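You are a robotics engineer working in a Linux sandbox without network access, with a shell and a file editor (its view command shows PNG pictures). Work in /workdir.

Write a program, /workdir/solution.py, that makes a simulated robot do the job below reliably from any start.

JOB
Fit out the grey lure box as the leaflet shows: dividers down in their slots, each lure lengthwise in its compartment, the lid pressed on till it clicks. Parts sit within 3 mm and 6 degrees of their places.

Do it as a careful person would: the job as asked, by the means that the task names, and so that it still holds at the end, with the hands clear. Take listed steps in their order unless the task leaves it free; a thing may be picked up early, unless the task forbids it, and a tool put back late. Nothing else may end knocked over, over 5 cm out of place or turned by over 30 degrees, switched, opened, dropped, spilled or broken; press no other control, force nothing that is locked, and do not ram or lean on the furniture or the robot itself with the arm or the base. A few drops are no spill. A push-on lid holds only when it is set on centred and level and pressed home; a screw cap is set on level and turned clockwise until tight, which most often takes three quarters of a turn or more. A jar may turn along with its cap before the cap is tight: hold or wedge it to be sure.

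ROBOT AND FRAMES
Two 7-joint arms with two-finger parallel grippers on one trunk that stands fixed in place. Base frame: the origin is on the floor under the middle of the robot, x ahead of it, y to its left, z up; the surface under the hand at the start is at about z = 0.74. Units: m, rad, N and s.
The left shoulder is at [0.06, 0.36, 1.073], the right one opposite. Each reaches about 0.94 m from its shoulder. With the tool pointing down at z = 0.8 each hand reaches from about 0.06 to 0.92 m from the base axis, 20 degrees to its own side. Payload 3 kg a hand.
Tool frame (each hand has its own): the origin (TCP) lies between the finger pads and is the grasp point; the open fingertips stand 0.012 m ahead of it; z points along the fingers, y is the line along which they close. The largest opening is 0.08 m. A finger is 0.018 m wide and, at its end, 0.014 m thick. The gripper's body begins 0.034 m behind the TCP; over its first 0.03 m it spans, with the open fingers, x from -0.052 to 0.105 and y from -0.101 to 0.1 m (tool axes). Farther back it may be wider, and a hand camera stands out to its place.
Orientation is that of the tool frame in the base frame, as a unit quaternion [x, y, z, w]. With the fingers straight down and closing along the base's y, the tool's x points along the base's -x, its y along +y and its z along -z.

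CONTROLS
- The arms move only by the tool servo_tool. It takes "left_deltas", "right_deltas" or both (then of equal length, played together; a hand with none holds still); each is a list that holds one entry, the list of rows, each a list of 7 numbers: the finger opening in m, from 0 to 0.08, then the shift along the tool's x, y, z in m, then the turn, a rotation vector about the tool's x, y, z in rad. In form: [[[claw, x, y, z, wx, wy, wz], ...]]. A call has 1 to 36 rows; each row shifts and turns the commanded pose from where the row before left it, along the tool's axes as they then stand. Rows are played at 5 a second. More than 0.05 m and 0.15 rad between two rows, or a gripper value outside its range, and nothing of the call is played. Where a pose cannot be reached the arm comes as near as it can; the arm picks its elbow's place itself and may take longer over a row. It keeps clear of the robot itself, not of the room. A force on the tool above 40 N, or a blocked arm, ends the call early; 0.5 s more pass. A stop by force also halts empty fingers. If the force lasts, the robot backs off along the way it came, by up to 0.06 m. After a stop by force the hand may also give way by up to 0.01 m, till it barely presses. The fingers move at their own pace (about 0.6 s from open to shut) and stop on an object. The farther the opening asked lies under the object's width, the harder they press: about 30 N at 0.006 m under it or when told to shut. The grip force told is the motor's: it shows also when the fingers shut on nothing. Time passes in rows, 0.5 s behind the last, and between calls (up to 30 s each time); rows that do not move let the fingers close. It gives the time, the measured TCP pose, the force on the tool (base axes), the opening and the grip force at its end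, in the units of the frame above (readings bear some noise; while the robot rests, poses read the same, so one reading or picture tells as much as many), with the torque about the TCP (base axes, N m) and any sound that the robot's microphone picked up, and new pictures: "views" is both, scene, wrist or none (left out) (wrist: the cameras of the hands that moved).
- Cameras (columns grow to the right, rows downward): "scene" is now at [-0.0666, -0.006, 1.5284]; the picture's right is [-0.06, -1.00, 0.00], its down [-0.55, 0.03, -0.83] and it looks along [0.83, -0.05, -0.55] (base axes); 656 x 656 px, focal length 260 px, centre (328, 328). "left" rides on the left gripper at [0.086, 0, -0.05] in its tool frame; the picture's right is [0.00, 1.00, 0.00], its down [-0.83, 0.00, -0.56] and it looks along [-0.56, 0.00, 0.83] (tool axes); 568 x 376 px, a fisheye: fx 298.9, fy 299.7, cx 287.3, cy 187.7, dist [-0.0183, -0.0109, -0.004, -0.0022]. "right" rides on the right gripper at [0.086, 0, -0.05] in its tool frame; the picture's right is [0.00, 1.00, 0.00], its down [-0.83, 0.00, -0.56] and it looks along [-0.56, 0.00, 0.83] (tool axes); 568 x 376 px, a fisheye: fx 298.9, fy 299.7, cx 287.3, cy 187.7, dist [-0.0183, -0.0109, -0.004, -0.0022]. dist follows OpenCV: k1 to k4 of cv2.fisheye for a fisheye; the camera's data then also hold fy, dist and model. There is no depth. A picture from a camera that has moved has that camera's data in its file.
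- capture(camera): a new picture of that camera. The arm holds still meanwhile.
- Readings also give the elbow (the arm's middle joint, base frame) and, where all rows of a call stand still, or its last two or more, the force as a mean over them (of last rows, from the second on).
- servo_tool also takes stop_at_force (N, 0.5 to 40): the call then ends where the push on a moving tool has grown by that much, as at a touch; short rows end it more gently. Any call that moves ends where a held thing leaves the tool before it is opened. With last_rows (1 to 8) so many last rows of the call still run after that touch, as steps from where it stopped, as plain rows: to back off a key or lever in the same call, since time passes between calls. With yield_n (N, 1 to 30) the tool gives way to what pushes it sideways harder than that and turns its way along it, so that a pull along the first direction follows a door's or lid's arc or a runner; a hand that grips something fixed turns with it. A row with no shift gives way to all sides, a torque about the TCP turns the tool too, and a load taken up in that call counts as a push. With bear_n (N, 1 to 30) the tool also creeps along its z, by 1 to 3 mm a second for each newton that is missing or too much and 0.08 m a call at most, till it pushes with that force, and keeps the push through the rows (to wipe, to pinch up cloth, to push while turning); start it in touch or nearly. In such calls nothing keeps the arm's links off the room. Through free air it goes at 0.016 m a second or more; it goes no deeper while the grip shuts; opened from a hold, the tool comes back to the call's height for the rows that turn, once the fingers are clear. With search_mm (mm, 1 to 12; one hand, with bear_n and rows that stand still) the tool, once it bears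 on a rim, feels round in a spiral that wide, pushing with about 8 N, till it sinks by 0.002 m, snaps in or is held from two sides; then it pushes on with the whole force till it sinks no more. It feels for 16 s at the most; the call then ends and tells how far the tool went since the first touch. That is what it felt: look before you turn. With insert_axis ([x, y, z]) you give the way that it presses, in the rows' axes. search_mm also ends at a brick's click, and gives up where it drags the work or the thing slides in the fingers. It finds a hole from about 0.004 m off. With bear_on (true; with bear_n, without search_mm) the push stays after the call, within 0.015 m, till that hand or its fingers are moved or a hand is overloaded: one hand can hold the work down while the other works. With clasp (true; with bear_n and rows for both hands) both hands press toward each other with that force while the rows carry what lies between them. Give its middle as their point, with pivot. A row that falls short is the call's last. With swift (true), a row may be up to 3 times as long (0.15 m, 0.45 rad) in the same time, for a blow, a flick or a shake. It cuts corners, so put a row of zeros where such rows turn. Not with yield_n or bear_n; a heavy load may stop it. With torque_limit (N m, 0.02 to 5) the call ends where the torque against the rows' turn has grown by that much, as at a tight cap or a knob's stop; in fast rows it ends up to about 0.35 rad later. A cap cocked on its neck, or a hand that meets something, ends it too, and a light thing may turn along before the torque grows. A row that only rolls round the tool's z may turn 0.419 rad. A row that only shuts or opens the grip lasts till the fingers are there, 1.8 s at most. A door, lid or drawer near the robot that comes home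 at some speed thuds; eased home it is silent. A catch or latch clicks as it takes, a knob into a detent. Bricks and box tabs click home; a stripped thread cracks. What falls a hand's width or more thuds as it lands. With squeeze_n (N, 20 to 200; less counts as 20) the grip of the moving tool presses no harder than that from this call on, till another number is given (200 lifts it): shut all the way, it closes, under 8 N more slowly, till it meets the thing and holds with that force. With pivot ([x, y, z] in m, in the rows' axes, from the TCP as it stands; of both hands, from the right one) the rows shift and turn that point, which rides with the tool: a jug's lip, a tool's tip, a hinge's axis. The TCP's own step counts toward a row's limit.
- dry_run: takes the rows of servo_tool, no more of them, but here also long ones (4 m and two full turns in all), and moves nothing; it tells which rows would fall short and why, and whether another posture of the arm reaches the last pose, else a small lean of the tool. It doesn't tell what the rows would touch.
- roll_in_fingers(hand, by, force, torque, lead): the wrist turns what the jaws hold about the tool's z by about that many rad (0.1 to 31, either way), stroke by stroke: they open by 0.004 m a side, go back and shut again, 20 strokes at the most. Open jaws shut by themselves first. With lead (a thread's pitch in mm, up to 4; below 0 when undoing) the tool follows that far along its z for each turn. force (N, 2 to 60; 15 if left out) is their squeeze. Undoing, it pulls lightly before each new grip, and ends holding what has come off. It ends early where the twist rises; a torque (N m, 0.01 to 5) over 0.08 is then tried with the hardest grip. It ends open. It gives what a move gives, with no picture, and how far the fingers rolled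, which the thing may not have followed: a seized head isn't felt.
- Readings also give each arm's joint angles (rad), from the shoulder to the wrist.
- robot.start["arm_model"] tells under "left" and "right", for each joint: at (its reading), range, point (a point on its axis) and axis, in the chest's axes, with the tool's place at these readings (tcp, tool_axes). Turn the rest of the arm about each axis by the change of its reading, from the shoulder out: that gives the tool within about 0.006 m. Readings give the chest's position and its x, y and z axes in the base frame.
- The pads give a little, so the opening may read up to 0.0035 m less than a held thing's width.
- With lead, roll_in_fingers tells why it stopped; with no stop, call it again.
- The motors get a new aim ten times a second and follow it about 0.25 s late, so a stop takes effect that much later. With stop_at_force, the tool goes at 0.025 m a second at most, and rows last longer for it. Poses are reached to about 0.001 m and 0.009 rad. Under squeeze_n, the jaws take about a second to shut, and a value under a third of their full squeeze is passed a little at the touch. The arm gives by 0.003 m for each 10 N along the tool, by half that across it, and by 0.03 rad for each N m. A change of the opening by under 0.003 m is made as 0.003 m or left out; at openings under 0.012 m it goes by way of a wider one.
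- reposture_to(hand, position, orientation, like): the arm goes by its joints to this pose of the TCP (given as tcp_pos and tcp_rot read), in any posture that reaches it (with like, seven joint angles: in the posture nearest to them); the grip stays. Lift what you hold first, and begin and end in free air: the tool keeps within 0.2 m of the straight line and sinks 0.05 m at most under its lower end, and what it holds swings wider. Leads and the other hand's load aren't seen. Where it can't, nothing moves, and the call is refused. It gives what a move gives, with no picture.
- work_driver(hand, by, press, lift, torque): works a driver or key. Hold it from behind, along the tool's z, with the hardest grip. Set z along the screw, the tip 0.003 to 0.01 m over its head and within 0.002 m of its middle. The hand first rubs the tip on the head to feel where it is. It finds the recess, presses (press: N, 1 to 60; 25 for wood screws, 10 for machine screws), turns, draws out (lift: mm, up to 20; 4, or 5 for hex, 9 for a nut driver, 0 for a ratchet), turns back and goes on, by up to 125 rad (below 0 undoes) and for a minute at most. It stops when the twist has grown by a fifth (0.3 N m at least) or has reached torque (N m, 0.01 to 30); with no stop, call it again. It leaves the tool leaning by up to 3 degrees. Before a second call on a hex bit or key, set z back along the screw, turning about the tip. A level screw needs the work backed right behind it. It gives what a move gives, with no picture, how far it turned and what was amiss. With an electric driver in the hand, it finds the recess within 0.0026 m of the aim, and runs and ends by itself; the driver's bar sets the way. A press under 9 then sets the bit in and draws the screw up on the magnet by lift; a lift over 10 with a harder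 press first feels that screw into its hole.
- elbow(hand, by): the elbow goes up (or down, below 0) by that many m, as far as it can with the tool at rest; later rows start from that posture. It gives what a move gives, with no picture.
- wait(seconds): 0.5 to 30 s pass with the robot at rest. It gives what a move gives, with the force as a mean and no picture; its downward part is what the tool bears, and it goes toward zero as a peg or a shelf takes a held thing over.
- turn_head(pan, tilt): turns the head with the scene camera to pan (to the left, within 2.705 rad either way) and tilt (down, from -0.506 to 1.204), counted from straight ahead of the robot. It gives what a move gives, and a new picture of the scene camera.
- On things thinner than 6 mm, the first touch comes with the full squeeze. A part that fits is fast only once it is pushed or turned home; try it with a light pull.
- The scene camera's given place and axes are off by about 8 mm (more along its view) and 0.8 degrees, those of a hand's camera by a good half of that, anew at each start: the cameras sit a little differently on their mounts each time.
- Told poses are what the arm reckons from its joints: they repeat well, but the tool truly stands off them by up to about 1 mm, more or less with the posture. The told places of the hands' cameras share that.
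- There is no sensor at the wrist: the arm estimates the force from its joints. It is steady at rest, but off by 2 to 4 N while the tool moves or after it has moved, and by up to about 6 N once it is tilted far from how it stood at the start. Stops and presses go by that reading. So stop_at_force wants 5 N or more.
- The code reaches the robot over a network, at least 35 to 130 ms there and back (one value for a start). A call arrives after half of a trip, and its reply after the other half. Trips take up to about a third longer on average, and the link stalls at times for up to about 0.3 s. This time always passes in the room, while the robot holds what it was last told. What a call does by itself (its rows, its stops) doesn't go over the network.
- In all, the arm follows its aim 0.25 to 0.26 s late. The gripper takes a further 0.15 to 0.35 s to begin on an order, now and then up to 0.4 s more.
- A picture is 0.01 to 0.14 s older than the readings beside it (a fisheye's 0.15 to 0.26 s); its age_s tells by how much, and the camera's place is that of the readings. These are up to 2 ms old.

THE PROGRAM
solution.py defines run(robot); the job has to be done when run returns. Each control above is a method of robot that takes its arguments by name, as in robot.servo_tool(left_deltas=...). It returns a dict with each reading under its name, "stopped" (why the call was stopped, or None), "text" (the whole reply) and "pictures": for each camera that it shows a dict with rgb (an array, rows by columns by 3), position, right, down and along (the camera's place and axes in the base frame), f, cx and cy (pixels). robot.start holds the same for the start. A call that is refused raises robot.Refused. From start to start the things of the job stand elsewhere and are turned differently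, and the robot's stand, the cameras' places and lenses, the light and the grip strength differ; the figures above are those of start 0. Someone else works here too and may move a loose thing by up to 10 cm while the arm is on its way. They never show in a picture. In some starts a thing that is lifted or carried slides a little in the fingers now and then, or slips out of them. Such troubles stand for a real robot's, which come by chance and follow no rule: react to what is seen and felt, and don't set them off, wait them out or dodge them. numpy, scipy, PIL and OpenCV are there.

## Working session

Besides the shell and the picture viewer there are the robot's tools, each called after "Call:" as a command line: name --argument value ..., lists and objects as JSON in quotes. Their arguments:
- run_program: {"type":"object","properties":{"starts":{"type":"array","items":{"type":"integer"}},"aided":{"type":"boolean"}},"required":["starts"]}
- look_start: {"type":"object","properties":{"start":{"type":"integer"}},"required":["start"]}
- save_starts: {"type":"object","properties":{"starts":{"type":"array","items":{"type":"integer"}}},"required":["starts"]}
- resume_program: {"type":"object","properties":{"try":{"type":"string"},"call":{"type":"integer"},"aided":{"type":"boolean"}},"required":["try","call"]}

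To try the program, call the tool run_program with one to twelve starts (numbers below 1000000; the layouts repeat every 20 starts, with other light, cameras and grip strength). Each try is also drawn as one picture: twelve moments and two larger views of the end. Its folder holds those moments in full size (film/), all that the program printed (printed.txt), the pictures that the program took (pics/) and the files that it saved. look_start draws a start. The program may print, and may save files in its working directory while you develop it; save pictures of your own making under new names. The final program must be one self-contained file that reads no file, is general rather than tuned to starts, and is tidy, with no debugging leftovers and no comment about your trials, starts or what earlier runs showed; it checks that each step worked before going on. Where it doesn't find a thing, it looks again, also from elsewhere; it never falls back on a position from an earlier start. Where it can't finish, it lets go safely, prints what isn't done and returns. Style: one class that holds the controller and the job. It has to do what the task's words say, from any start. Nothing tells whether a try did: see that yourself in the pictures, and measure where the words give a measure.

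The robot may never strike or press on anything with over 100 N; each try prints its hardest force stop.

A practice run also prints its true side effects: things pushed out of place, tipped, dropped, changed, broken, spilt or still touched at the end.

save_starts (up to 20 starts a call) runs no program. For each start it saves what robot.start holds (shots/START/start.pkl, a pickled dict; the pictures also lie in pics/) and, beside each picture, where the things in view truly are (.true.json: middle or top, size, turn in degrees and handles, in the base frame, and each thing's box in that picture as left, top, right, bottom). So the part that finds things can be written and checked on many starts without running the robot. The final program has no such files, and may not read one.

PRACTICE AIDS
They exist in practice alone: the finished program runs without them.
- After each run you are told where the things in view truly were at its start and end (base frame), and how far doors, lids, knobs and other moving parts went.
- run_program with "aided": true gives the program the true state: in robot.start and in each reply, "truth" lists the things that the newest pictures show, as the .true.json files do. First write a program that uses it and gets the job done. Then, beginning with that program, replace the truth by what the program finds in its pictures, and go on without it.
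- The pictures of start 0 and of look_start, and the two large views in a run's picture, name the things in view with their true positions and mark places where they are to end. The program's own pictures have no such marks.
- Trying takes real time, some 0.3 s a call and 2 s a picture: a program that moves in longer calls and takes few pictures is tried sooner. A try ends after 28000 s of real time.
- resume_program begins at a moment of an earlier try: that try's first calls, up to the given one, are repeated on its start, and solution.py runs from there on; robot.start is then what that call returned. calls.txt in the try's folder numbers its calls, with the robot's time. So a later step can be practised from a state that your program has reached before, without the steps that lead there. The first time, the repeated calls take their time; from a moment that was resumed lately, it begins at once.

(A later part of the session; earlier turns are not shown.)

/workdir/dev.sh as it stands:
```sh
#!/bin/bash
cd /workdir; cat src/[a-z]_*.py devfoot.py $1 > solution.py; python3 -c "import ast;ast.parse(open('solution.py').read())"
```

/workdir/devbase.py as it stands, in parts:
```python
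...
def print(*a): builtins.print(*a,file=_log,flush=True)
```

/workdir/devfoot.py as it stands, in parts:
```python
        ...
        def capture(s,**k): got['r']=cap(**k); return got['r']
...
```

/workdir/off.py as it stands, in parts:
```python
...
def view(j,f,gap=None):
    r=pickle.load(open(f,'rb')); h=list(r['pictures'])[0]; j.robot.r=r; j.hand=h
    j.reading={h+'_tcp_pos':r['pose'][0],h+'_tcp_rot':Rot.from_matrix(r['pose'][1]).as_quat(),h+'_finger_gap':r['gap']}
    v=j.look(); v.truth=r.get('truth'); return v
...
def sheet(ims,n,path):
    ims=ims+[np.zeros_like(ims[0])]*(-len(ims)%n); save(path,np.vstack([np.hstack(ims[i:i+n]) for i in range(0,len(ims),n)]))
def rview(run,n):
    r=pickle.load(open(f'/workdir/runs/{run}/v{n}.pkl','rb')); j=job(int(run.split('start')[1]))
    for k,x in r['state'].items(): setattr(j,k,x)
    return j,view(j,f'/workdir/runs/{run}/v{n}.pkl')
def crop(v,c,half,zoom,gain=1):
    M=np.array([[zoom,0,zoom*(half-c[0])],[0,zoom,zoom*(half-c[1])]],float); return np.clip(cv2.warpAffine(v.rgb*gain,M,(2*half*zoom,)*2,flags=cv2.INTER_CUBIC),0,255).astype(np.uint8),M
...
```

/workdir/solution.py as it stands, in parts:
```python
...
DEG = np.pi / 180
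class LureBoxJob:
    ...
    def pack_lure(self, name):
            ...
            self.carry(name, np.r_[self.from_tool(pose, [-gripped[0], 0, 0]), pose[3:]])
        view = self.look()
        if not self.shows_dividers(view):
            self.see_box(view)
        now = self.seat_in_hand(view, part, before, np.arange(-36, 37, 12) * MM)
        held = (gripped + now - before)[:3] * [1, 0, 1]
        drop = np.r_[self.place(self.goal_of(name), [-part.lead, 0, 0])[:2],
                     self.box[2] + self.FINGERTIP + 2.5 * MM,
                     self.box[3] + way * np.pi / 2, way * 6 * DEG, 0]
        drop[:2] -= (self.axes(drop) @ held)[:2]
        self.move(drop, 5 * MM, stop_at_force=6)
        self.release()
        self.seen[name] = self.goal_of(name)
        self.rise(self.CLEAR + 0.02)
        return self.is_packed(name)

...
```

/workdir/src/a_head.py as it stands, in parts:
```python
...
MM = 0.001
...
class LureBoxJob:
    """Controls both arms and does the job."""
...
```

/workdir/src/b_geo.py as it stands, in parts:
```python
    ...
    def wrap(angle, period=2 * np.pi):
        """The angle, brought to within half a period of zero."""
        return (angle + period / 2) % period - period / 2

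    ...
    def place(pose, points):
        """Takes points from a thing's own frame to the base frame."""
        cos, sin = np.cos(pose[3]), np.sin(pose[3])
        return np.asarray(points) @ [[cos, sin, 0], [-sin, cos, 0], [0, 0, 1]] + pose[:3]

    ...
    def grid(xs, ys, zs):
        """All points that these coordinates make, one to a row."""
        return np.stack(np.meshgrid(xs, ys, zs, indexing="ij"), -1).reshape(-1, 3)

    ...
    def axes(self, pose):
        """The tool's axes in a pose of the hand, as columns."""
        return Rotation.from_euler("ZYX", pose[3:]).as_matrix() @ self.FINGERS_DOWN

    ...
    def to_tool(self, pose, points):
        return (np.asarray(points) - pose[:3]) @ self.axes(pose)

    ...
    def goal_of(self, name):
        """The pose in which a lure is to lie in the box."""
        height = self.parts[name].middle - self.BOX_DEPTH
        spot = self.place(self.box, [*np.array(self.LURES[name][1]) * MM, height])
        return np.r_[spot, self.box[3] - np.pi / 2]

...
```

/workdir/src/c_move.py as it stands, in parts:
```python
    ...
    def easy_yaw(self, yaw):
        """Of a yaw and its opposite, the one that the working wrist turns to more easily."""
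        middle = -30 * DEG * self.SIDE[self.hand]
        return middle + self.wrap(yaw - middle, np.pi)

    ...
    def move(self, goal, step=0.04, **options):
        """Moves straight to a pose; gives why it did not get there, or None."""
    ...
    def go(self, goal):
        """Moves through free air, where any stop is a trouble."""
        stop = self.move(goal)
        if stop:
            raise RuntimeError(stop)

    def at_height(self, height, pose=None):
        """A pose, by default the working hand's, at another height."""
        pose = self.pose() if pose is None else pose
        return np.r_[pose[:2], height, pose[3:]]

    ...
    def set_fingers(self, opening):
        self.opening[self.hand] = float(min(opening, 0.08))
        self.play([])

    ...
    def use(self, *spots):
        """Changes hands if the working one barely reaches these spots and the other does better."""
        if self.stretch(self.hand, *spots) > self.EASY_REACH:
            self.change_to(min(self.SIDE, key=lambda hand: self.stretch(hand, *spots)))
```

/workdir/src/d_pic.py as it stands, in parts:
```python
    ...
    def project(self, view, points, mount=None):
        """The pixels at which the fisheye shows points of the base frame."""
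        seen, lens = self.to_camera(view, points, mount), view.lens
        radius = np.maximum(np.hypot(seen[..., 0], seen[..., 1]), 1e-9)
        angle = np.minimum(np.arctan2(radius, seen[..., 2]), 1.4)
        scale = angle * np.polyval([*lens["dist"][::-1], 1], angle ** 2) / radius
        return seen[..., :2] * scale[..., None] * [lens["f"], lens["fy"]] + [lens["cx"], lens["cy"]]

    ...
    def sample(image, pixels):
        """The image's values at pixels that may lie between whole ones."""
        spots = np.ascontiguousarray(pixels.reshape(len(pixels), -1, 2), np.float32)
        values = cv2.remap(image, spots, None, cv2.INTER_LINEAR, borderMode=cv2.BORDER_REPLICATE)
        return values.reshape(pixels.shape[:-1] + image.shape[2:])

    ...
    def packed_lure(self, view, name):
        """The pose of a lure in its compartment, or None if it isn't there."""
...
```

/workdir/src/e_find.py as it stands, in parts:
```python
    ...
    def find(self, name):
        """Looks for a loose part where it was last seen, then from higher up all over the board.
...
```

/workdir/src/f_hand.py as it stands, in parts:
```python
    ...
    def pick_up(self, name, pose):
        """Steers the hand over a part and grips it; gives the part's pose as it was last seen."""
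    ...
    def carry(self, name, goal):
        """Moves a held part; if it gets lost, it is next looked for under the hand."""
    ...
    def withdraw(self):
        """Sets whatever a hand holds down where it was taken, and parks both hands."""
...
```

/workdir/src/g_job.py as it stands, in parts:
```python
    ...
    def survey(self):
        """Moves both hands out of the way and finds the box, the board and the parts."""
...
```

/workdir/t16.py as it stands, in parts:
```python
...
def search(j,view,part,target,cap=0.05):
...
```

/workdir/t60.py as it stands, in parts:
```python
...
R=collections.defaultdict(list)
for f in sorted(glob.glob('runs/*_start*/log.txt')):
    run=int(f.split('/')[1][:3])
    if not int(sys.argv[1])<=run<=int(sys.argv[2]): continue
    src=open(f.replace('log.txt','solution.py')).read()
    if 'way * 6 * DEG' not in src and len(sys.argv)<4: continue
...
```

```bash
cd /workdir && for s in 5 6 9; do echo start $s; grep -B1 '\* play.*force' runs/077_start$s/log.txt | grep 'play' | sed 's/.*\] \(\[[^]]*\]\).*/\1/' | awk '{print $NF}' | sort | uniq -c | tr '\n' ';'; echo; grep -c '> pull_back' runs/077_start$s/log.txt; done; grep '\* play' runs/077_start5/log.txt | head -3 | cut -c1-330; grep -h '> pull_back' runs/077_start*/log.txt | cut -c1-70 | head -24
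cat > t61.py <<'EOF'
import glob,re,collections,numpy as np,sys
for f in sorted(glob.glob('runs/*_start*/log.txt')):
    src=open(f.replace('log.txt','solution.py')).read()
    if 'way * 6 * DEG' not in src: continue
    first={};last={}
    for l in open(f):
        m=re.search(r'packed_lure \(v\d+, (\w+)\).*TRUE.* yaw (\S+) tilt',l)
        if m: first.setdefault(m.group(1),float(m.group(2))); last[m.group(1)]=float(m.group(2))
    odd={k:(first[k],last[k]) for k in first if not(-125<first[k]<-40 and -125<last[k]<-40)}
    if odd: print(f.split('/')[1],odd)
EOF
python3 t61.py
```

```text
start 5
      1 -0.1];      1 22.3];      1 28.9];      1 29.2];      1 29.4];      1 30.1];      1 30.7];      1 30.9];      1 31.3];      1 31.4];      2 32.1];      1 32.3];      1 32.5];      1 32.8];      1 33.8];      2 ];
7
start 6
      1 0.2];      1 22.2];      1 22.4];      1 24.2];      1 28.2];      1 29.8];
3
start 9
      1 33.8];      1 ];
12
* play stopped in row 5 (left hand): the force on the tool passed its limit at 40 N (the readings are from after the stop); the commanded pose is now the measured one [] [119.5 -73.4 791.3 -90.   -0.1  22.3] 0.0186
* play stopped in row 1 (left hand): the force on the tool passed its limit at 40 N (the readings are from after the stop); the commanded pose is now the measured one [] [121.9 -75.2 766.5 -89.7   0.    0. ] 0.0186
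* play stopped in row 2 (left hand): the held thing left the tool; the commanded pose is now the measured one [] [121.6 -74.6 797.8 -89.7   0.   -0.2] 0.0285
 > pull_back (purple, [139.6 -70.2 762.  -90. ]) t 510.6 left q [-0.  
 > pull_back (purple, [132.  -71.1 764.  -83.9]) t 532.3 left q [0.2 0
 > pull_back (purple, [129.6 -69.7 764.  -94.8]) t 804.9 left q [0.1 0
 > pull_back (purple, [158.6 -67.2 762.  -90. ]) t 1322.6 left q [0.1 
 > pull_back (purple, [151.4 -67.  764.  -89.8]) t 1345.3 left q [0.3 
 > pull_back (purple, [154.6 -68.2 763.  -90. ]) t 1403.4 left q [0.1 
 > pull_back (purple, [138.5 -66.4 762.  264. ]) t 1425.0 left q [0.3 
 > pull_back (purple, [128.2 -66.7 762.  247.4]) t 727.1 left q [0.3 0
 > pull_back (purple, [ 104.8 -101.3  762.5  247.8]) t 759.6 left q [0
 > pull_back (purple, [155.6 -62.7 763.  -89.7]) t 1206.0 left q [0.2 
 > pull_back (purple, [162.  -68.1 762.   90.2]) t 893.6 right q [ 1.3
 > pull_back (purple, [154.7 -69.  764.   91. ]) t 919.6 right q [0.3 
 > pull_back (purple, [149.  -69.1 762.  -89.8]) t 1104.5 right q [ 1.
 > pull_back (purple, [141.6 -68.  764.  -92.5]) t 1130.5 right q [0.3
 > pull_back (purple, [148.  -69.1 762.  -89.8]) t 1316.8 right q [ 1.
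 > pull_back (purple, [154.  -68.1 764.  -89.8]) t 1795.1 right q [ 1.
 > pull_back (purple, [147.2 -67.5 762.  -91.3]) t 1820.8 right q [0.3
 > pull_back (purple, [149.  -68.1 762.   90.2]) t 1874.9 right q [ 1.
 > pull_back (purple, [141.  -68.6 764.   90.8]) t 1901.5 right q [0.3
 > pull_back (purple, [147.  -70.1 762.   90.2]) t 2050.8 right q [ 1.
 > pull_back (purple, [152.4 -25.6 762.  139.4]) t 2146.7 right q [0.4
 > pull_back (purple, [144.5 -26.8 762.5 139.2]) t 2170.9 right q [0.4
024_start0 {'purple': (-157.0, -73.0), 'blue': (161.0, -75.0), 'black': (-157.0, -80.0), 'green': (105.0, -75.0)}
025_start1 {'purple': (82.0, -72.0), 'black': (-168.0, -84.0), 'green': (105.0, -74.0), 'yellow': (74.0, -79.0)}
025_start10 {'purple': (83.0, -67.0), 'black': (144.0, -78.0), 'green': (-175.0, -72.0), 'red': (129.0, -79.0)}
025_start11 {'purple': (-15.0, -15.0)}
025_start13 {'purple': (85.0, -72.0), 'green': (94.0, -74.0), 'red': (92.0, -79.0), 'yellow': (82.0, -79.0)}
025_start5 {'black': (89.0, -81.0), 'green': (-22.0, -74.0), 'pink': (0.0, -1.0), 'red': (-149.0, -79.0), 'yellow': (-12.0, -79.0)}
025_start6 {'purple': (177.0, -180.0), 'blue': (104.0, -72.0), 'black': (38.0, -81.0), 'green': (-6.0, -76.0), 'red': (-17.0, -80.0)}
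026_start11 {'purple': (82.0, 82.0)}
026_start12 {'green': (92.0, -64.0), 'red': (-22.0, -72.0), 'yellow': (-10.0, -73.0)}
026_start2 {'purple': (-165.0, -165.0), 'black': (88.0, 88.0), 'green': (-175.0, -175.0), 'red': (-145.0, -145.0)}
026_start3 {'blue': (93.0, 93.0), 'black': (-31.0, -31.0), 'green': (-13.0, -13.0)}
026_start4 {'purple': (82.0, 82.0), 'blue': (-173.0, -173.0)}
026_start7 {'blue': (1.0, -73.0), 'red': (89.0, -80.0), 'yellow': (-12.0, -81.0)}
026_start8 {'purple': (83.0, -76.0), 'black': (111.0, -84.0), 'green': (96.0, -79.0), 'pink': (90.0, 88.0), 'red': (132.0, 132.0), 'yellow': (87.0, 87.0)}
029_start15 {'purple': (87.0, -74.0), 'black': (-25.0, -81.0), 'yellow': (-156.0, -77.0)}
029_start3 {'blue': (-16.0, -1.0), 'black': (-163.0, -80.0), 'green': (95.0, -75.0), 'red': (111.0, -79.0)}
041_start11 {'green': (-170.0, -68.0), 'red': (-15.0, -76.0), 'black': (-88.0, 104.0)}
041_start16 {'purple': (84.0, -72.0), 'blue': (163.0, -73.0), 'black': (-159.0, -80.0)}
041_start19 {'purple': (-163.0, -64.0), 'blue': (-6.0, -68.0), 'black': (-170.0, -79.0), 'green': (93.0, -71.0), 'red': (179.0, -78.0)}
041_start2 {'purple': (83.0, -68.0), 'black': (6.0, -78.0), 'yellow': (-25.0, -79.0)}
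042_start14 {'purple': (83.0, -70.0), 'blue': (-167.0, -67.0), 'black': (82.0, -78.0), 'green': (-12.0, -69.0), 'yellow': (-161.0, -78.0)}
042_start17 {'red': (6.0, 2.0), 'yellow': (-170.0, -80.0)}
042_start18 {'purple': (83.0, -77.0), 'black': (88.0, -83.0), 'green': (-168.0, -75.0), 'yellow': (84.0, -81.0)}
042_start4 {'blue': (92.0, -72.0), 'black': (21.0, -82.0), 'red': (-32.0, -78.0), 'yellow': (-178.0, -78.0)}
042_start8 {'red': (-165.0, -82.0)}
042_start9 {'blue': (-175.0, -71.0), 'black': (85.0, -76.0), 'green': (-128.0, -70.0), 'red': (-130.0, -79.0), 'yellow': (-141.0, -80.0)}
043_start17 {'red': (5.0, -81.0)}
049_start11 {'purple': (-5.0, -62.0), 'black': (-3.0, -74.0), 'green': (96.0, -65.0), 'red': (116.0, -74.0), 'yellow': (-40.0, -77.0)}
049_start17 {'purple': (85.0, -73.0), 'black': (-1.0, -80.0), 'red': (126.0, -79.0), 'yellow': (-17.0, -79.0)}
049_start19 {'purple': (83.0, -68.0), 'black': (-6.0, -77.0)}
049_start8 {'purple': (84.0, -71.0), 'blue': (159.0, -72.0), 'black': (-3.0, -80.0), 'green': (3.0, -72.0), 'yellow': (5.0, -79.0), 'red': (4.0, 2.0)}
050_start8 {'red': (4.0, 0.0)}
051_start8 {'red': (-12.0, -80.0)}
052_start8 {'red': (4.0, -80.0)}
053_start100 {'purple': (84.0, -76.0), 'blue': (10.0, -77.0), 'black': (160.0, -82.0), 'green': (-178.0, -73.0), 'red': (171.0, -81.0)}
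053_start101 {'purple': (84.0, -75.0), 'blue': (-168.0, -73.0), 'green': (92.0, -73.0), 'yellow': (-171.0, -80.0)}
053_start102 {'black': (88.0, -79.0), 'green': (-38.0, -74.0), 'red': (-17.0, -82.0), 'yellow': (11.0, -80.0)}
053_start103 {'green': (97.0, -73.0), 'red': (88.0, -80.0), 'yellow': (-152.0, -79.0)}
053_start105 {'blue': (92.0, -70.0), 'black': (-178.0, -80.0), 'green': (95.0, -70.0), 'red': (-160.0, -77.0), 'yellow': (1.0, -77.0)}
053_start106 {'black': (-171.0, -80.0), 'green': (-24.0, -71.0), 'yellow': (-164.0, -79.0)}
054_start104 {'red': (-170.0, -80.0), 'yellow': (90.0, -79.0)}
054_start107 {'purple': (83.0, -69.0), 'green': (-179.0, -73.0), 'red': (-165.0, -80.0), 'yellow': (-4.0, -81.0)}
054_start108 {'black': (-9.0, -86.0), 'green': (74.0, -79.0), 'pink': (177.0, -88.0), 'red': (-13.0, -78.0), 'yellow': (-22.0, -79.0)}
054_start109 {'black': (87.0, -82.0), 'red': (92.0, -80.0), 'yellow': (-127.0, -80.0)}
054_start110 {'purple': (96.0, -70.0), 'blue': (92.0, -73.0), 'black': (93.0, -80.0), 'yellow': (86.0, -80.0)}
054_start111 {'blue': (-171.0, -67.0), 'green': (-15.0, -69.0), 'red': (66.0, -77.0), 'yellow': (5.0, 3.0)}
054_start112 {'purple': (84.0, -69.0), 'blue': (-167.0, -70.0), 'green': (-11.0, -72.0), 'red': (-5.0, -78.0)}
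054_start113 {'black': (104.0, -79.0)}
055_start111 {'yellow': (6.0, 5.0)}
056_start111 {'yellow': (5.0, 5.0)}
057_start111 {'yellow': (5.0, -177.0)}
058_start111 {'yellow': (5.0, -77.0)}
059_start8 {'red': (4.0, -82.0), 'yellow': (5.0, -81.0)}
060_start112 {'black': (68.0, -79.0), 'green': (71.0, -73.0), 'red': (179.0, -80.0), 'yellow': (86.0, -79.0)}
060_start114 {'purple': (84.0, -71.0), 'blue': (100.0, -70.0), 'green': (144.0, -72.0), 'red': (30.0, -79.0)}
060_start115 {'green': (2.0, -72.0), 'yellow': (-168.0, -78.0)}
060_start116 {'red': (2.0, -80.0), 'yellow': (-16.0, -79.0)}
060_start117 {'purple': (82.0, -75.0), 'blue': (-176.0, -77.0), 'black': (-165.0, -80.0), 'red': (73.0, -79.0)}
060_start118 {'black': (-3.0, -81.0), 'red': (90.0, -78.0)}
060_start119 {'blue': (92.0, -70.0), 'black': (-172.0, -78.0), 'green': (-10.0, -71.0), 'red': (19.0, -77.0), 'yellow': (-165.0, -76.0)}
061_start120 {'purple': (-6.0, -69.0), 'blue': (98.0, -70.0), 'black': (-38.0, -80.0), 'red': (90.0, -81.0)}
061_start121 {'blue': (95.0, -73.0), 'black': (-173.0, -78.0), 'green': (96.0, -73.0), 'red': (-5.0, -80.0)}
061_start122 {'purple': (83.0, -77.0), 'blue': (-175.0, -78.0), 'black': (-1.0, -85.0), 'yellow': (-9.0, -78.0)}
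061_start123 {'purple': (-166.0, 97.0), 'blue': (93.0, -83.0), 'black': (92.0, -85.0), 'green': (-178.0, -78.0), 'red': (-172.0, -85.0), 'yellow': (115.0, -85.0)}
061_start124 {'purple': (85.0, -71.0), 'blue': (-170.0, -73.0), 'black': (-150.0, -81.0), 'green': (96.0, -73.0), 'red': (5.0, -79.0)}
061_start125 {'purple': (83.0, -70.0), 'black': (25.0, -79.0), 'red': (106.0, -78.0), 'yellow': (71.0, -77.0)}
061_start126 {'purple': (1.0, 107.0), 'blue': (91.0, -73.0), 'red': (-12.0, -79.0), 'yellow': (-21.0, -79.0)}
061_start127 {'purple': (78.0, -74.0), 'blue': (-172.0, -75.0), 'black': (86.0, -81.0), 'green': (35.0, -75.0), 'yellow': (10.0, -80.0)}
061_start128 {'purple': (-173.0, -74.0), 'blue': (3.0, -75.0), 'black': (56.0, -82.0), 'green': (-14.0, -77.0), 'red': (78.0, -83.0), 'yellow': (95.0, -82.0)}
061_start129 {'purple': (84.0, -77.0), 'blue': (133.0, -75.0), 'green': (-176.0, -78.0), 'yellow': (87.0, -78.0)}
061_start130 {'purple': (83.0, -74.0), 'black': (145.0, -81.0), 'red': (6.0, -79.0), 'yellow': (-164.0, -80.0)}
061_start131 {'purple': (81.0, -68.0), 'green': (94.0, -71.0), 'red': (-8.0, -79.0), 'yellow': (85.0, -78.0)}
062_start126 {'purple': (107.0, 107.0)}
063_start126 {'purple': (107.0, 108.0)}
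064_start126 {'purple': (107.0, 113.0)}
067_start210 {'blue': (-176.0, -70.0)}
069_start210 {'blue': (-125.0, -125.0)}
```

```bash
cd /workdir && sed -n '/def eye_offset/,/^    def [a-df-z]/p' runs/064_start126/solution.py; sed -n '/def centre_lure/,/def close_lid/p' runs/064_start126/solution.py;  sed -n '/def colour_map/,/def cross_lines/p;/def packed_black_lure/,/def trace_part/p' src/d_pic.py; cat off.py; ls runs/061_start126/*.pkl | wc -l
```

```text
    def eye_offset(self, view, name, pose):
        """How far to the left of a lure's axis its eye shows: a yellow ring round a black pupil."""
        size = self.parts[name].size
        spots = self.grid(np.arange(-3, 3.1, 0.25), np.arange(-4, 4.1, 0.25), [0]) * MM
        spots += size * [0.37, 0, 0.35]
        turn = np.arange(0, 360, 30) * DEG
        ring = np.c_[np.cos(turn), np.sin(turn), 0 * turn] * 2.2 * MM
        yellow = np.maximum(view.rgb[..., :2].min(-1) - view.rgb[..., 2], 0)
        rims, pupils = (self.sample(yellow, self.project(view, self.place(pose, points))).mean(1)
                        for points in (spots[:, None] + ring, spots[:, None] + ring / 4))
        return spots[np.argmax(rims - pupils), 1]

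    def packed_black_lure(self, view, part, goal):
    def centre_lure(self, name):
        """Slides a packed lure to its place, and rolls it over unless it lies on its right side."""
        view, lure = self.look_for_packed(name)
        goal = self.goal_of(name)
        if lure is None:
            lure = goal
        elif (name in self.felt_flat and np.linalg.norm((goal - lure)[:2]) < 1.3 * MM
              and abs(self.wrap(goal[3] - lure[3], np.pi)) < 3 * DEG):
            if name == "black" or self.eye_offset(view, name, lure) > 0:
                return True
            self.felt_flat.discard(name)
            self.roll_over(name, 1, upright=False)
            return False
        self.felt_flat.discard(name)
        higher = self.drag(name, lure, goal)
        if higher is not None and higher > self.ROLLED:
            self.roll_over(name, -1 if self.is_belly_up(view, name, lure) else 1)
        elif higher is not None:
            self.felt_flat.add(name)
        return False

    def close_lid(self):
    def colour_map(self, view, name):
        """Per pixel: how much it is of a paint, how warm or red an orange it is, or its blue."""
        if name not in view.maps:
            (red, green, blue), top = view.rgb.transpose(2, 0, 1), view.rgb.max(-1)
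            hues = cv2.cvtColor(view.rgb, cv2.COLOR_RGB2HSV)[..., 0]
            if name == "warmth":
                result = (red - blue) / (red + blue + 10)
            elif name == "redness":
                result = (red - green) / (red + green + 10) * (np.abs(hues - 22) < 10)
            elif name == "rim":
                result = np.log(blue + 8)
            elif name == "black":
                usual = np.median(top[view.open > 0])
                warmth = np.clip(self.colour_map(view, "warmth"), 0, 0.15)
                colour = np.clip((top - view.rgb.min(-1)) / (top + 10) - 0.25, 0, 0.3)
                darkness = np.log((usual + 8) / (top + 8))
                result = np.clip(darkness - 4 * warmth - 4 * colour + 0.2, -0.5, 2)
            else:
                hue, spread, least, full = self.PAINTS[name]
                likeness = np.exp(-(self.wrap(hues - hue, 360) / spread) ** 4)
                saturation = (top - view.rgb.min(-1)) / (top + 8)
                result = np.clip((saturation - least) / (full - least), 0, 1) * likeness
            view.maps[name] = result.astype(np.float32)
        return view.maps[name]

    def plan_view(self, view, frame, size, step):
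        """A level grid of points about a frame, with their pixels and whether they are in sight."""
        xs, ys = (np.arange(-side / 2, side / 2, step) for side in size)
        points = self.place(frame, self.grid(xs, ys, [0])).reshape(len(xs), len(ys), 3)
        pixels = self.project(view, points)
        return points, pixels, self.sample(view.open, pixels) > 0.5

    # ------------------------------------------------------------------ fitting edges

    def cross_lines(self, view, points, ahead, outside):
    def packed_black_lure(self, view, part, goal):
        """It hardly shows among the shadows, so it is found by its eye and then by any edges."""
        level = goal + [0, 0, self.CRANKBAIT_EYE[2], 0]
        points, pixels, _ = self.plan_view(view, level, (0.064, 0.036), 0.5 * MM)
        paint = self.sample(self.colour_map(view, "eye") * view.rgb[..., 1], pixels)
        paint = cv2.GaussianBlur(paint, (0, 0), 3)
        if paint.max() < 15:
            return None
        eye = points.reshape(-1, 3)[paint.argmax()]
        heading = goal[3] + np.pi * (self.local(goal, eye)[0] < 0)
        poses = [np.r_[self.place(np.r_[eye, yaw], -self.CRANKBAIT_EYE), yaw]
                 for yaw in heading + np.arange(-30, 31, 2) * DEG]
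        shifts = self.grid(np.arange(-1.5, 1.6, 0.5), np.arange(-2, 6.1, 0.5), [0]) * MM
        return self.trace_part(view, part, poses, shifts)

    def trace_part(self, view, part, poses, shifts):
"""offline harness"""
import sys,pickle,numpy as np,glob,types
from scipy.spatial.transform import Rotation as Rot
from cam import truth,save
exec(''.join(open(f).read() for f in sorted(glob.glob('/workdir/src/[a-z]_*.py'))))
np.set_printoptions(precision=2,suppress=True,linewidth=220)
class Fake:
    Refused=RuntimeError
    def __init__(s,st): s.start=pickle.load(open(f'/workdir/shots/{st%20}/start.pkl','rb'))
    def capture(s,camera): return s.r
def job(st): return LureBoxJob(Fake(st))
def view(j,f,gap=None):
    r=pickle.load(open(f,'rb')); h=list(r['pictures'])[0]; j.robot.r=r; j.hand=h
    j.reading={h+'_tcp_pos':r['pose'][0],h+'_tcp_rot':Rot.from_matrix(r['pose'][1]).as_quat(),h+'_finger_gap':r['gap']}
    v=j.look(); v.truth=r.get('truth'); return v
def tr(v,key,near=None):
    L=[t for t in v.truth if key in t['name']]
    if not L: return None
    return min(L,key=lambda t:0 if near is None else np.linalg.norm(np.array(t['centre'][:2])-near[:2]))
def calibrated(s,use=(0,1,2),verbose=False):
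    j=job(s); c=np.array([t for t in truth(s) if 'grey' in t['name']][0]['centre']); c[2]=0.788
    for h in ('left','right'):
        m0=j.mount[h].copy()
        j.place_camera(view(j,f'runs/006_start{s}/cal_{h}0.pkl')); m1=j.mount[h].copy()
        V=[view(j,f'runs/006_start{s}/cal_{h}{i}.pkl') for i in use]
        box=j.spot_box(V[0]); j.refine_camera(V,box)
        if verbose:
            print(s,h[0],'spot',(box[:3]-c)*1000,'coarse',(m1-m0)[:3]*1000,'fine',(j.mount[h]-m0)[:3]*1000,np.degrees((j.mount[h]-m0)[3:]),j.balance[h])
            E=np.array([j.fit_box(view(j,f'runs/006_start{s}/cal_{h}{i}.pkl'),box)-np.r_[c,0] for i in range(6)])*[1000,1000,1000,57.3]
            print('      fits mean',E.mean(0),'std',E.std(0))
    j.box=np.r_[c,0]
    return j
def cached(s):
    j=job(s); j.mount,j.balance,j.box=pickle.load(open('/workdir/cal.pkl','rb'))[s]; return j
def overlay(j,v,part,pose,half=70,zoom=3,extra=None):
    im=np.clip(v.rgb,0,255).astype(np.uint8); c=j.project(v,pose[None,:3])[0]
    M=np.array([[zoom,0,zoom*(half-c[0])],[0,zoom,zoom*(half-c[1])]]); im=cv2.warpAffine(im,M,(2*half*zoom,)*2,flags=cv2.INTER_CUBIC)
    _,px,_=j.outline(v,part,pose)
    for p in px@M[:,:2].T+M[:,2]: cv2.circle(im,(int(round(p[0])),int(round(p[1]))),1,(0,255,255),-1)
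    return im
def sheet(ims,n,path):
    ims=ims+[np.zeros_like(ims[0])]*(-len(ims)%n); save(path,np.vstack([np.hstack(ims[i:i+n]) for i in range(0,len(ims),n)]))
def rview(run,n):
    r=pickle.load(open(f'/workdir/runs/{run}/v{n}.pkl','rb')); j=job(int(run.split('start')[1]))
    for k,x in r['state'].items(): setattr(j,k,x)
    return j,view(j,f'/workdir/runs/{run}/v{n}.pkl')
def crop(v,c,half,zoom,gain=1):
    M=np.array([[zoom,0,zoom*(half-c[0])],[0,zoom,zoom*(half-c[1])]],float); return np.clip(cv2.warpAffine(v.rgb*gain,M,(2*half*zoom,)*2,flags=cv2.INTER_CUBIC),0,255).astype(np.uint8),M
def dots(im,M,px,col=(0,255,255),r=1):
    for p in px@M[:,:2].T+M[:,2]: cv2.circle(im,(int(round(p[0])),int(round(p[1]))),r,col,-1)
89
```

```bash
cd /workdir && cat > t62.py <<'EOF'
from off import *
import re,os
def eye(self,view,name,pose,half=4):
    size = self.parts[name].size
    spots = self.grid(np.arange(-3, 3.1, 0.5), np.arange(-half, half+.1, 0.5), [0]) * MM
    spots += size * [0.37, 0, 0.35]
    turn = np.arange(0, 360, 30) * DEG
    ring = np.c_[np.cos(turn), np.sin(turn), 0 * turn] * 2.2 * MM
    yellow = np.maximum(view.rgb[..., :2].min(-1) - view.rgb[..., 2], 0)
    yellow = (view.rgb[..., 1] - view.rgb[..., 2])/(view.rgb.max(-1)+10)
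    rims, pupils = (self.sample(yellow, self.project(view, self.place(pose, points))) for points in (spots[:, None] + ring, spots[:, None] + ring / 4))
    sc=np.percentile(rims,30,axis=1); k=sc.argmax()
    return sc[k],spots[k]*1000
D=[]
for f in sorted(glob.glob('runs/0*_start*/log.txt')):
    run=f.split('/')[1]
    if not 25<=int(run[:3])<=64: continue
    L=[m for l in open(f) for m in [re.search(r'packed_lure \(v(\d+), (purple|pink)\).*TRUE.* yaw (\S+) tilt \S+ z (.*)',l)] if m]
    for name in ('purple','pink'):
        M=[m for m in L if m.group(2)==name]
        for m in M[1:]:
            try: j,v=rview(run,int(m.group(1)))
            except Exception as e: continue
            pose=j.packed_lure(v,name)
            if pose is None: continue
            if abs(j.wrap(pose[3]-j.goal_of(name)[3]))>np.pi/2: pose[3]+=np.pi
            s,at=eye(j,v,name,pose); c=j.project(v,j.place(pose,[[0.02,0,0]]))[0]
            D.append((name,s,at,run,int(m.group(1)),float(m.group(3)),m.group(4),crop(v,c,60,1.5 and 2,1.3)[0][60:180]))
pickle.dump(D,open('v/eyes.pkl','wb'))
for name in ('purple','pink'):
    E=sorted([d for d in D if d[0]==name],key=lambda d:d[1]); print(name,len(E),'median %.2f'%E[len(E)//2][1], 'at',np.median([d[2] for d in E],0))
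    print(' '.join('%.2f/%d'%(d[1],d[5]) for d in E[:30]))
    ims=[]
    for d in E[:20]: im=d[-1].copy(); cv2.putText(im,'%.2f %d %s'%(d[1],d[5],d[3][:3]+d[3][9:]),(2,14),0,0.5,(255,255,0),1); ims.append(im)
    sheet(ims,5,f'v/eye_{name}.png')
cv2.imwrite('v/m.png',np.vstack([cv2.imread(f'v/eye_{n}.png') for n in('purple','pink')]))
EOF
timeout 550 python3 t62.py
```

```text
purple 130 median 0.07 at [32.48  2.5   5.95]
-0.47/-180 -0.45/177 -0.33/-166 0.03/-64 0.03/-71 0.03/97 0.03/99 0.04/-82 0.04/158 0.04/113 0.04/-71 0.04/-75 0.05/-71 0.05/-78 0.05/109 0.05/-71 0.05/-69 0.05/-63 0.05/106 0.05/107 0.05/-66 0.05/15 0.05/107 0.05/-71 0.05/-77 0.05/107 0.06/108 0.06/103 0.06/115 0.06/-67
pink 125 median 0.18 at [32.06  1.5   6.65]
-0.13/90 -0.06/88 -0.03/177 0.15/-89 0.15/-90 0.15/-87 0.15/-89 0.16/-88 0.16/-89 0.16/-86 0.16/0 0.16/-88 0.16/-88 0.17/-88 0.17/-89 0.17/-87 0.17/90 0.17/-89 0.17/-90 0.17/-87 0.17/-89 0.17/-88 0.17/-89 0.17/-88 0.17/-90 0.17/-88 0.17/-87 0.17/89 0.17/-88 0.17/-89
```

View /workdir/v/m.png

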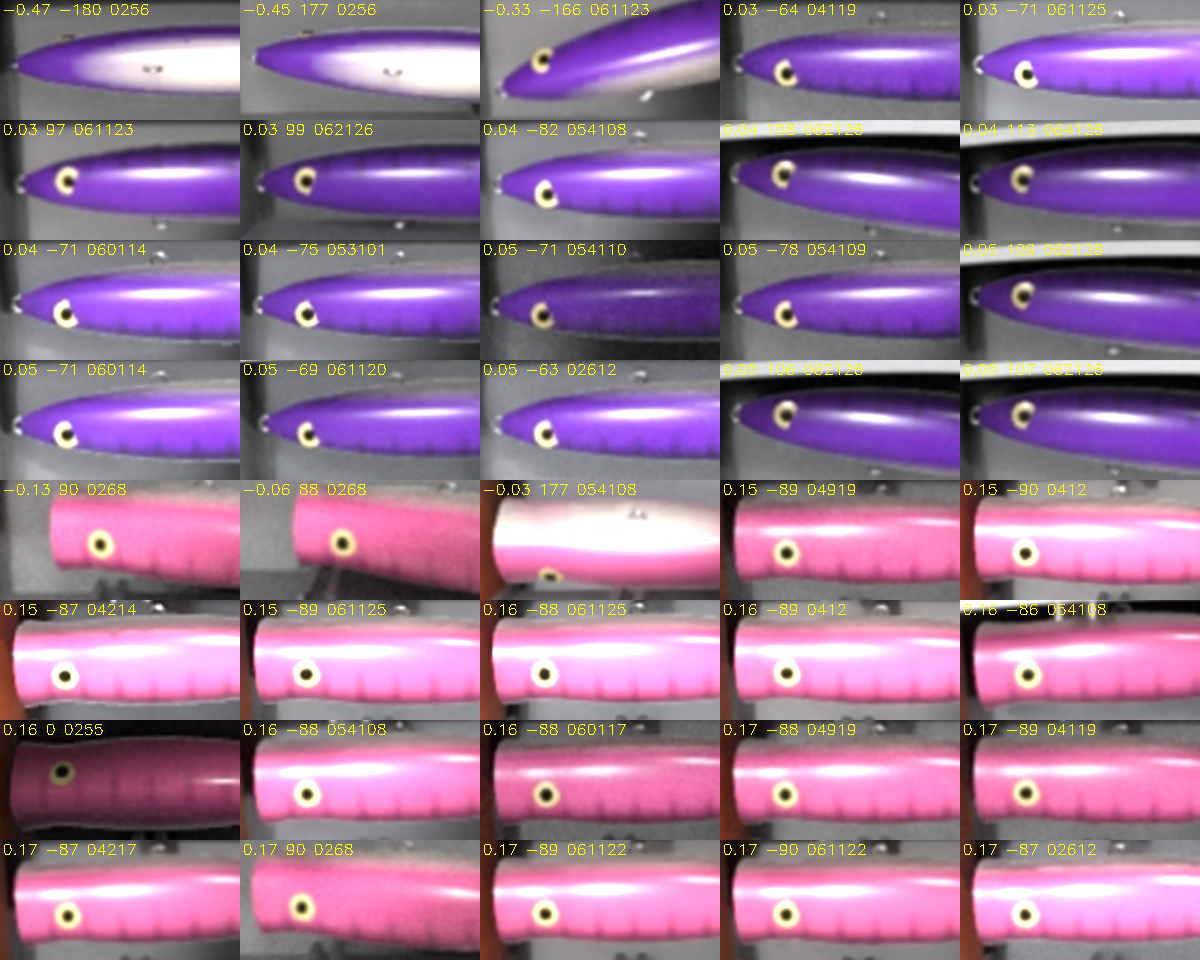

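```bash
cd /workdir && grep -n -A14 'centre_lure (purple)' runs/061_start126/log.txt | cut -c1-200 | head -40; grep -n -A12 'pack_lure (purple)' runs/061_start126/log.txt | cut -c1-220 | tail -8
```

```text
129:> centre_lure (purple) t 317.0 left q [0.4 0.5 0.3] max q1 0.90
130- - see_box (v64) = None [471.6  -0.6 789.4] yaw 0.07 TRUE est-true [-0.4 -0.6  1.4] rel.b
131- - packed_lure (v64, purple) = [ -6.6 -56.7 767.9 261.8] err [ -6.7  -3.7  -0.  351.7] TRUE est-true [-1.  -0.3  1.9] rel.box [ -6. -57.] yaw 106.0 tilt 90 z [0.758, 0.775]
132- > drag (purple, [ -6.6 -56.7 767.9 261.8], [  0.1 -53.  767.9 -89.9]) t 318.4 left q [0.5 0.6 0.3] max q1 0.90
133-  - lower (0.7824, 5, 0.003) = True at [ -2.6 -55.6 787.8  -4.1  -0.1   0.2] F [-0.4, 1.4, 0.2] 
134- < drag  = -0.0006362 
135-< centre_lure  = False 
136:> centre_lure (purple) t 328.2 left q [0.6 0.5 0.2] max q1 0.90
137- - see_box (v65) = None [471.7  -0.2 789.6] yaw 0.06 TRUE est-true [-0.3 -0.2  1.6] rel.b
138- - packed_lure (v65, purple) = [  0.  -53.5 768.1 -90.4] err [-0.  -0.5  0.  -0.5] TRUE est-true [-0.2  0.3  2.1] rel.box [  0. -54.] yaw 107.0 tilt 90 z [0.758, 0.775]
139-< centre_lure  = True 
140-> centre_lure (blue) t 329.4 left q [0.5 0.6 0.2] max q1 0.90
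141- - see_box (v66) = None [471.3  -0.9 789. ] yaw 0.18 TRUE est-true [-0.7 -0.9  1. ] rel.b
142- - packed_lure (v66, blue) = [ 44.1 -56.5 767.  -89.6] err [-0.5 -3.7  0.   0.2] TRUE est-true [-0.6 -0.4  1. ] rel.box [ 44. -57.] yaw -72.0 tilt 90 z [0.758, 0.774]
143- > drag (blue, [ 44.1 -56.5 767.  -89.6], [ 44.7 -52.9 767.  -89.8]) t 330.8 left q [0.5 0.7 0.2] max q1 0.90
144-  - lower (0.781, 5, 0.003) = True at [ 44.9 -54.7 787.    0.1   0.1   0. ] F [-0.1, 1.4, 1.2] 
145- < drag  = -3.176e-05 
146-< centre_lure  = False 
147-> centre_lure (blue) t 340.4 left q [0.6 0.5 0.2] max q1 0.90
148- - see_box (v67) = None [471.5  -0.1 789.6] yaw 0.04 TRUE est-true [-0.5 -0.1  1.6] rel.b
149- - packed_lure (v67, blue) = [ 43.9 -53.8 767.6 -89.7] err [-0.7 -0.8 -0.   0.2] TRUE est-true [-0.6  0.   1.6] rel.box [ 44. -54.] yaw -73.0 tilt 90 z [0.758, 0.774]
150-< centre_lure  = True 
54- - seat_in_hand (v25, purple, [4.8 0.2 4.4 0. ]) = [ 4.5 -0.5  4.4  0. ] TRUE est-true [ 0.1 -0.5  0.3] rel.box [132. -70.] yaw -179.0 tilt 90 z [0.754, 0.771]
55- - seat_in_hand (v26, purple, [ 4.5 -0.5  4.4  0. ], [-0. -0. -0.  0.  0.  0.  0.]) = [ 5.2 -0.6  4.4  0. ] TRUE est-true [-0.7  0.5  1.4] rel.box [  1. -53.] yaw -105.0 tilt 90 z [0.8, 0.818]
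56- - see_box (v27) = None [471.8  -0.5 789.6] yaw 0.05 TRUE est-true [-0.2 -0.5  1.6] rel.b
57- - packed_lure (v27, purple) = [ -6.5 -56.9 768.1 261.7] err [ -6.6  -3.9  -0.  351.7] TRUE est-true [-0.7 -0.4  2.1] rel.box [ -6. -57.] yaw 1.0 tilt 90 z [0.758, 0.775]
58-< pack_lure  = True 
59-> pack_lure (blue) t 124.5 left q [0.4 0.6 0.3] max q1 0.90
60- - find (blue) = [133.5  60.1 762.  -90. ] 
61-   - lower (0.759, 6, 0.0015) = True at [133.1  49.8 767.  -89.7   0.   -0.2] F [0.4, 0.3, 1.4] 
```

```bash
cd /workdir && cat > x12.py <<'EOF'

pickle.dump=lambda *a,**k:None
VARS=[6,0,-6,-3,3,10,-10]
def run(robot):
    j=LureBoxJob(robot); j.survey(); name='blue' if j.box[1]>0.12 or (j.box[0]>0.55 and j.box[1]>0.05) else 'yellow'; part=j.parts[name]
    lure=j.find(name); spot=j.place(j.board,[0.08,0.17 if name=='yellow' else 0.06,0]); j.use(lure); floor=0.754; yaw=j.easy_yaw(lure[3]); bad=0
    out=open('trials.txt','w'); k=0; up=False; off=10*(name=='blue')
    for _ in range(170):
        p=VARS[k%len(VARS)]
        try:
            if lure is None: j.withdraw(); lure=j.find(name); up=True
            lure=j.pick_up(name,lure)
            gap=j.gap(); way=1 if np.cos(lure[3]-j.pose()[3])<0 else -1
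            held=j.to_tool(j.pose(),lure[:3])*[1,0,1]
            drop=np.r_[spot[:2],floor+j.BOX_DEPTH+j.FINGERTIP+2.5*MM,yaw,way*p*DEG,0]
            drop[:2]-=(j.axes(drop)@held)[:2]
            j.carry(name,j.at_height(floor+0.055)); j.move(drop,10*MM); j.set_fingers(j.gap()+12*MM)
            head=yaw+np.pi*(way>0); j.opening[j.hand]=part.opening; j.go(np.r_[spot[:2],floor+0.07,yaw,0,0])
            t=[t for t in j.robot.capture(camera=j.hand)['truth'] if name in t['name']][0]
            d=np.array(t['centre'])-spot; was=gap<2*part.size[1]/2-2.5*MM; up=t['foot_top_z'][1]>floor+part.size[2]+2.5*MM
            if not was:
                print(k%len(VARS)+off,'%.1f 0 %.1f %.1f'%(gap*1000,d[0]*1000,d[:2]@[np.cos(head),np.sin(head)]*1000),int(up),file=out,flush=True); k+=1
            else: print('# was',gap,file=out,flush=True)
            lure=np.r_[t['centre'][:2],floor+part.middle,head]; j.seen[name]=lure.copy(); bad=0
        except Exception as e:
            print('#',k,repr(e)[:80],file=out,flush=True); lure=None; bad+=1
            if bad>6: break
    j.withdraw()
EOF
./dev.sh x12.py
```

```text
(no output)
```

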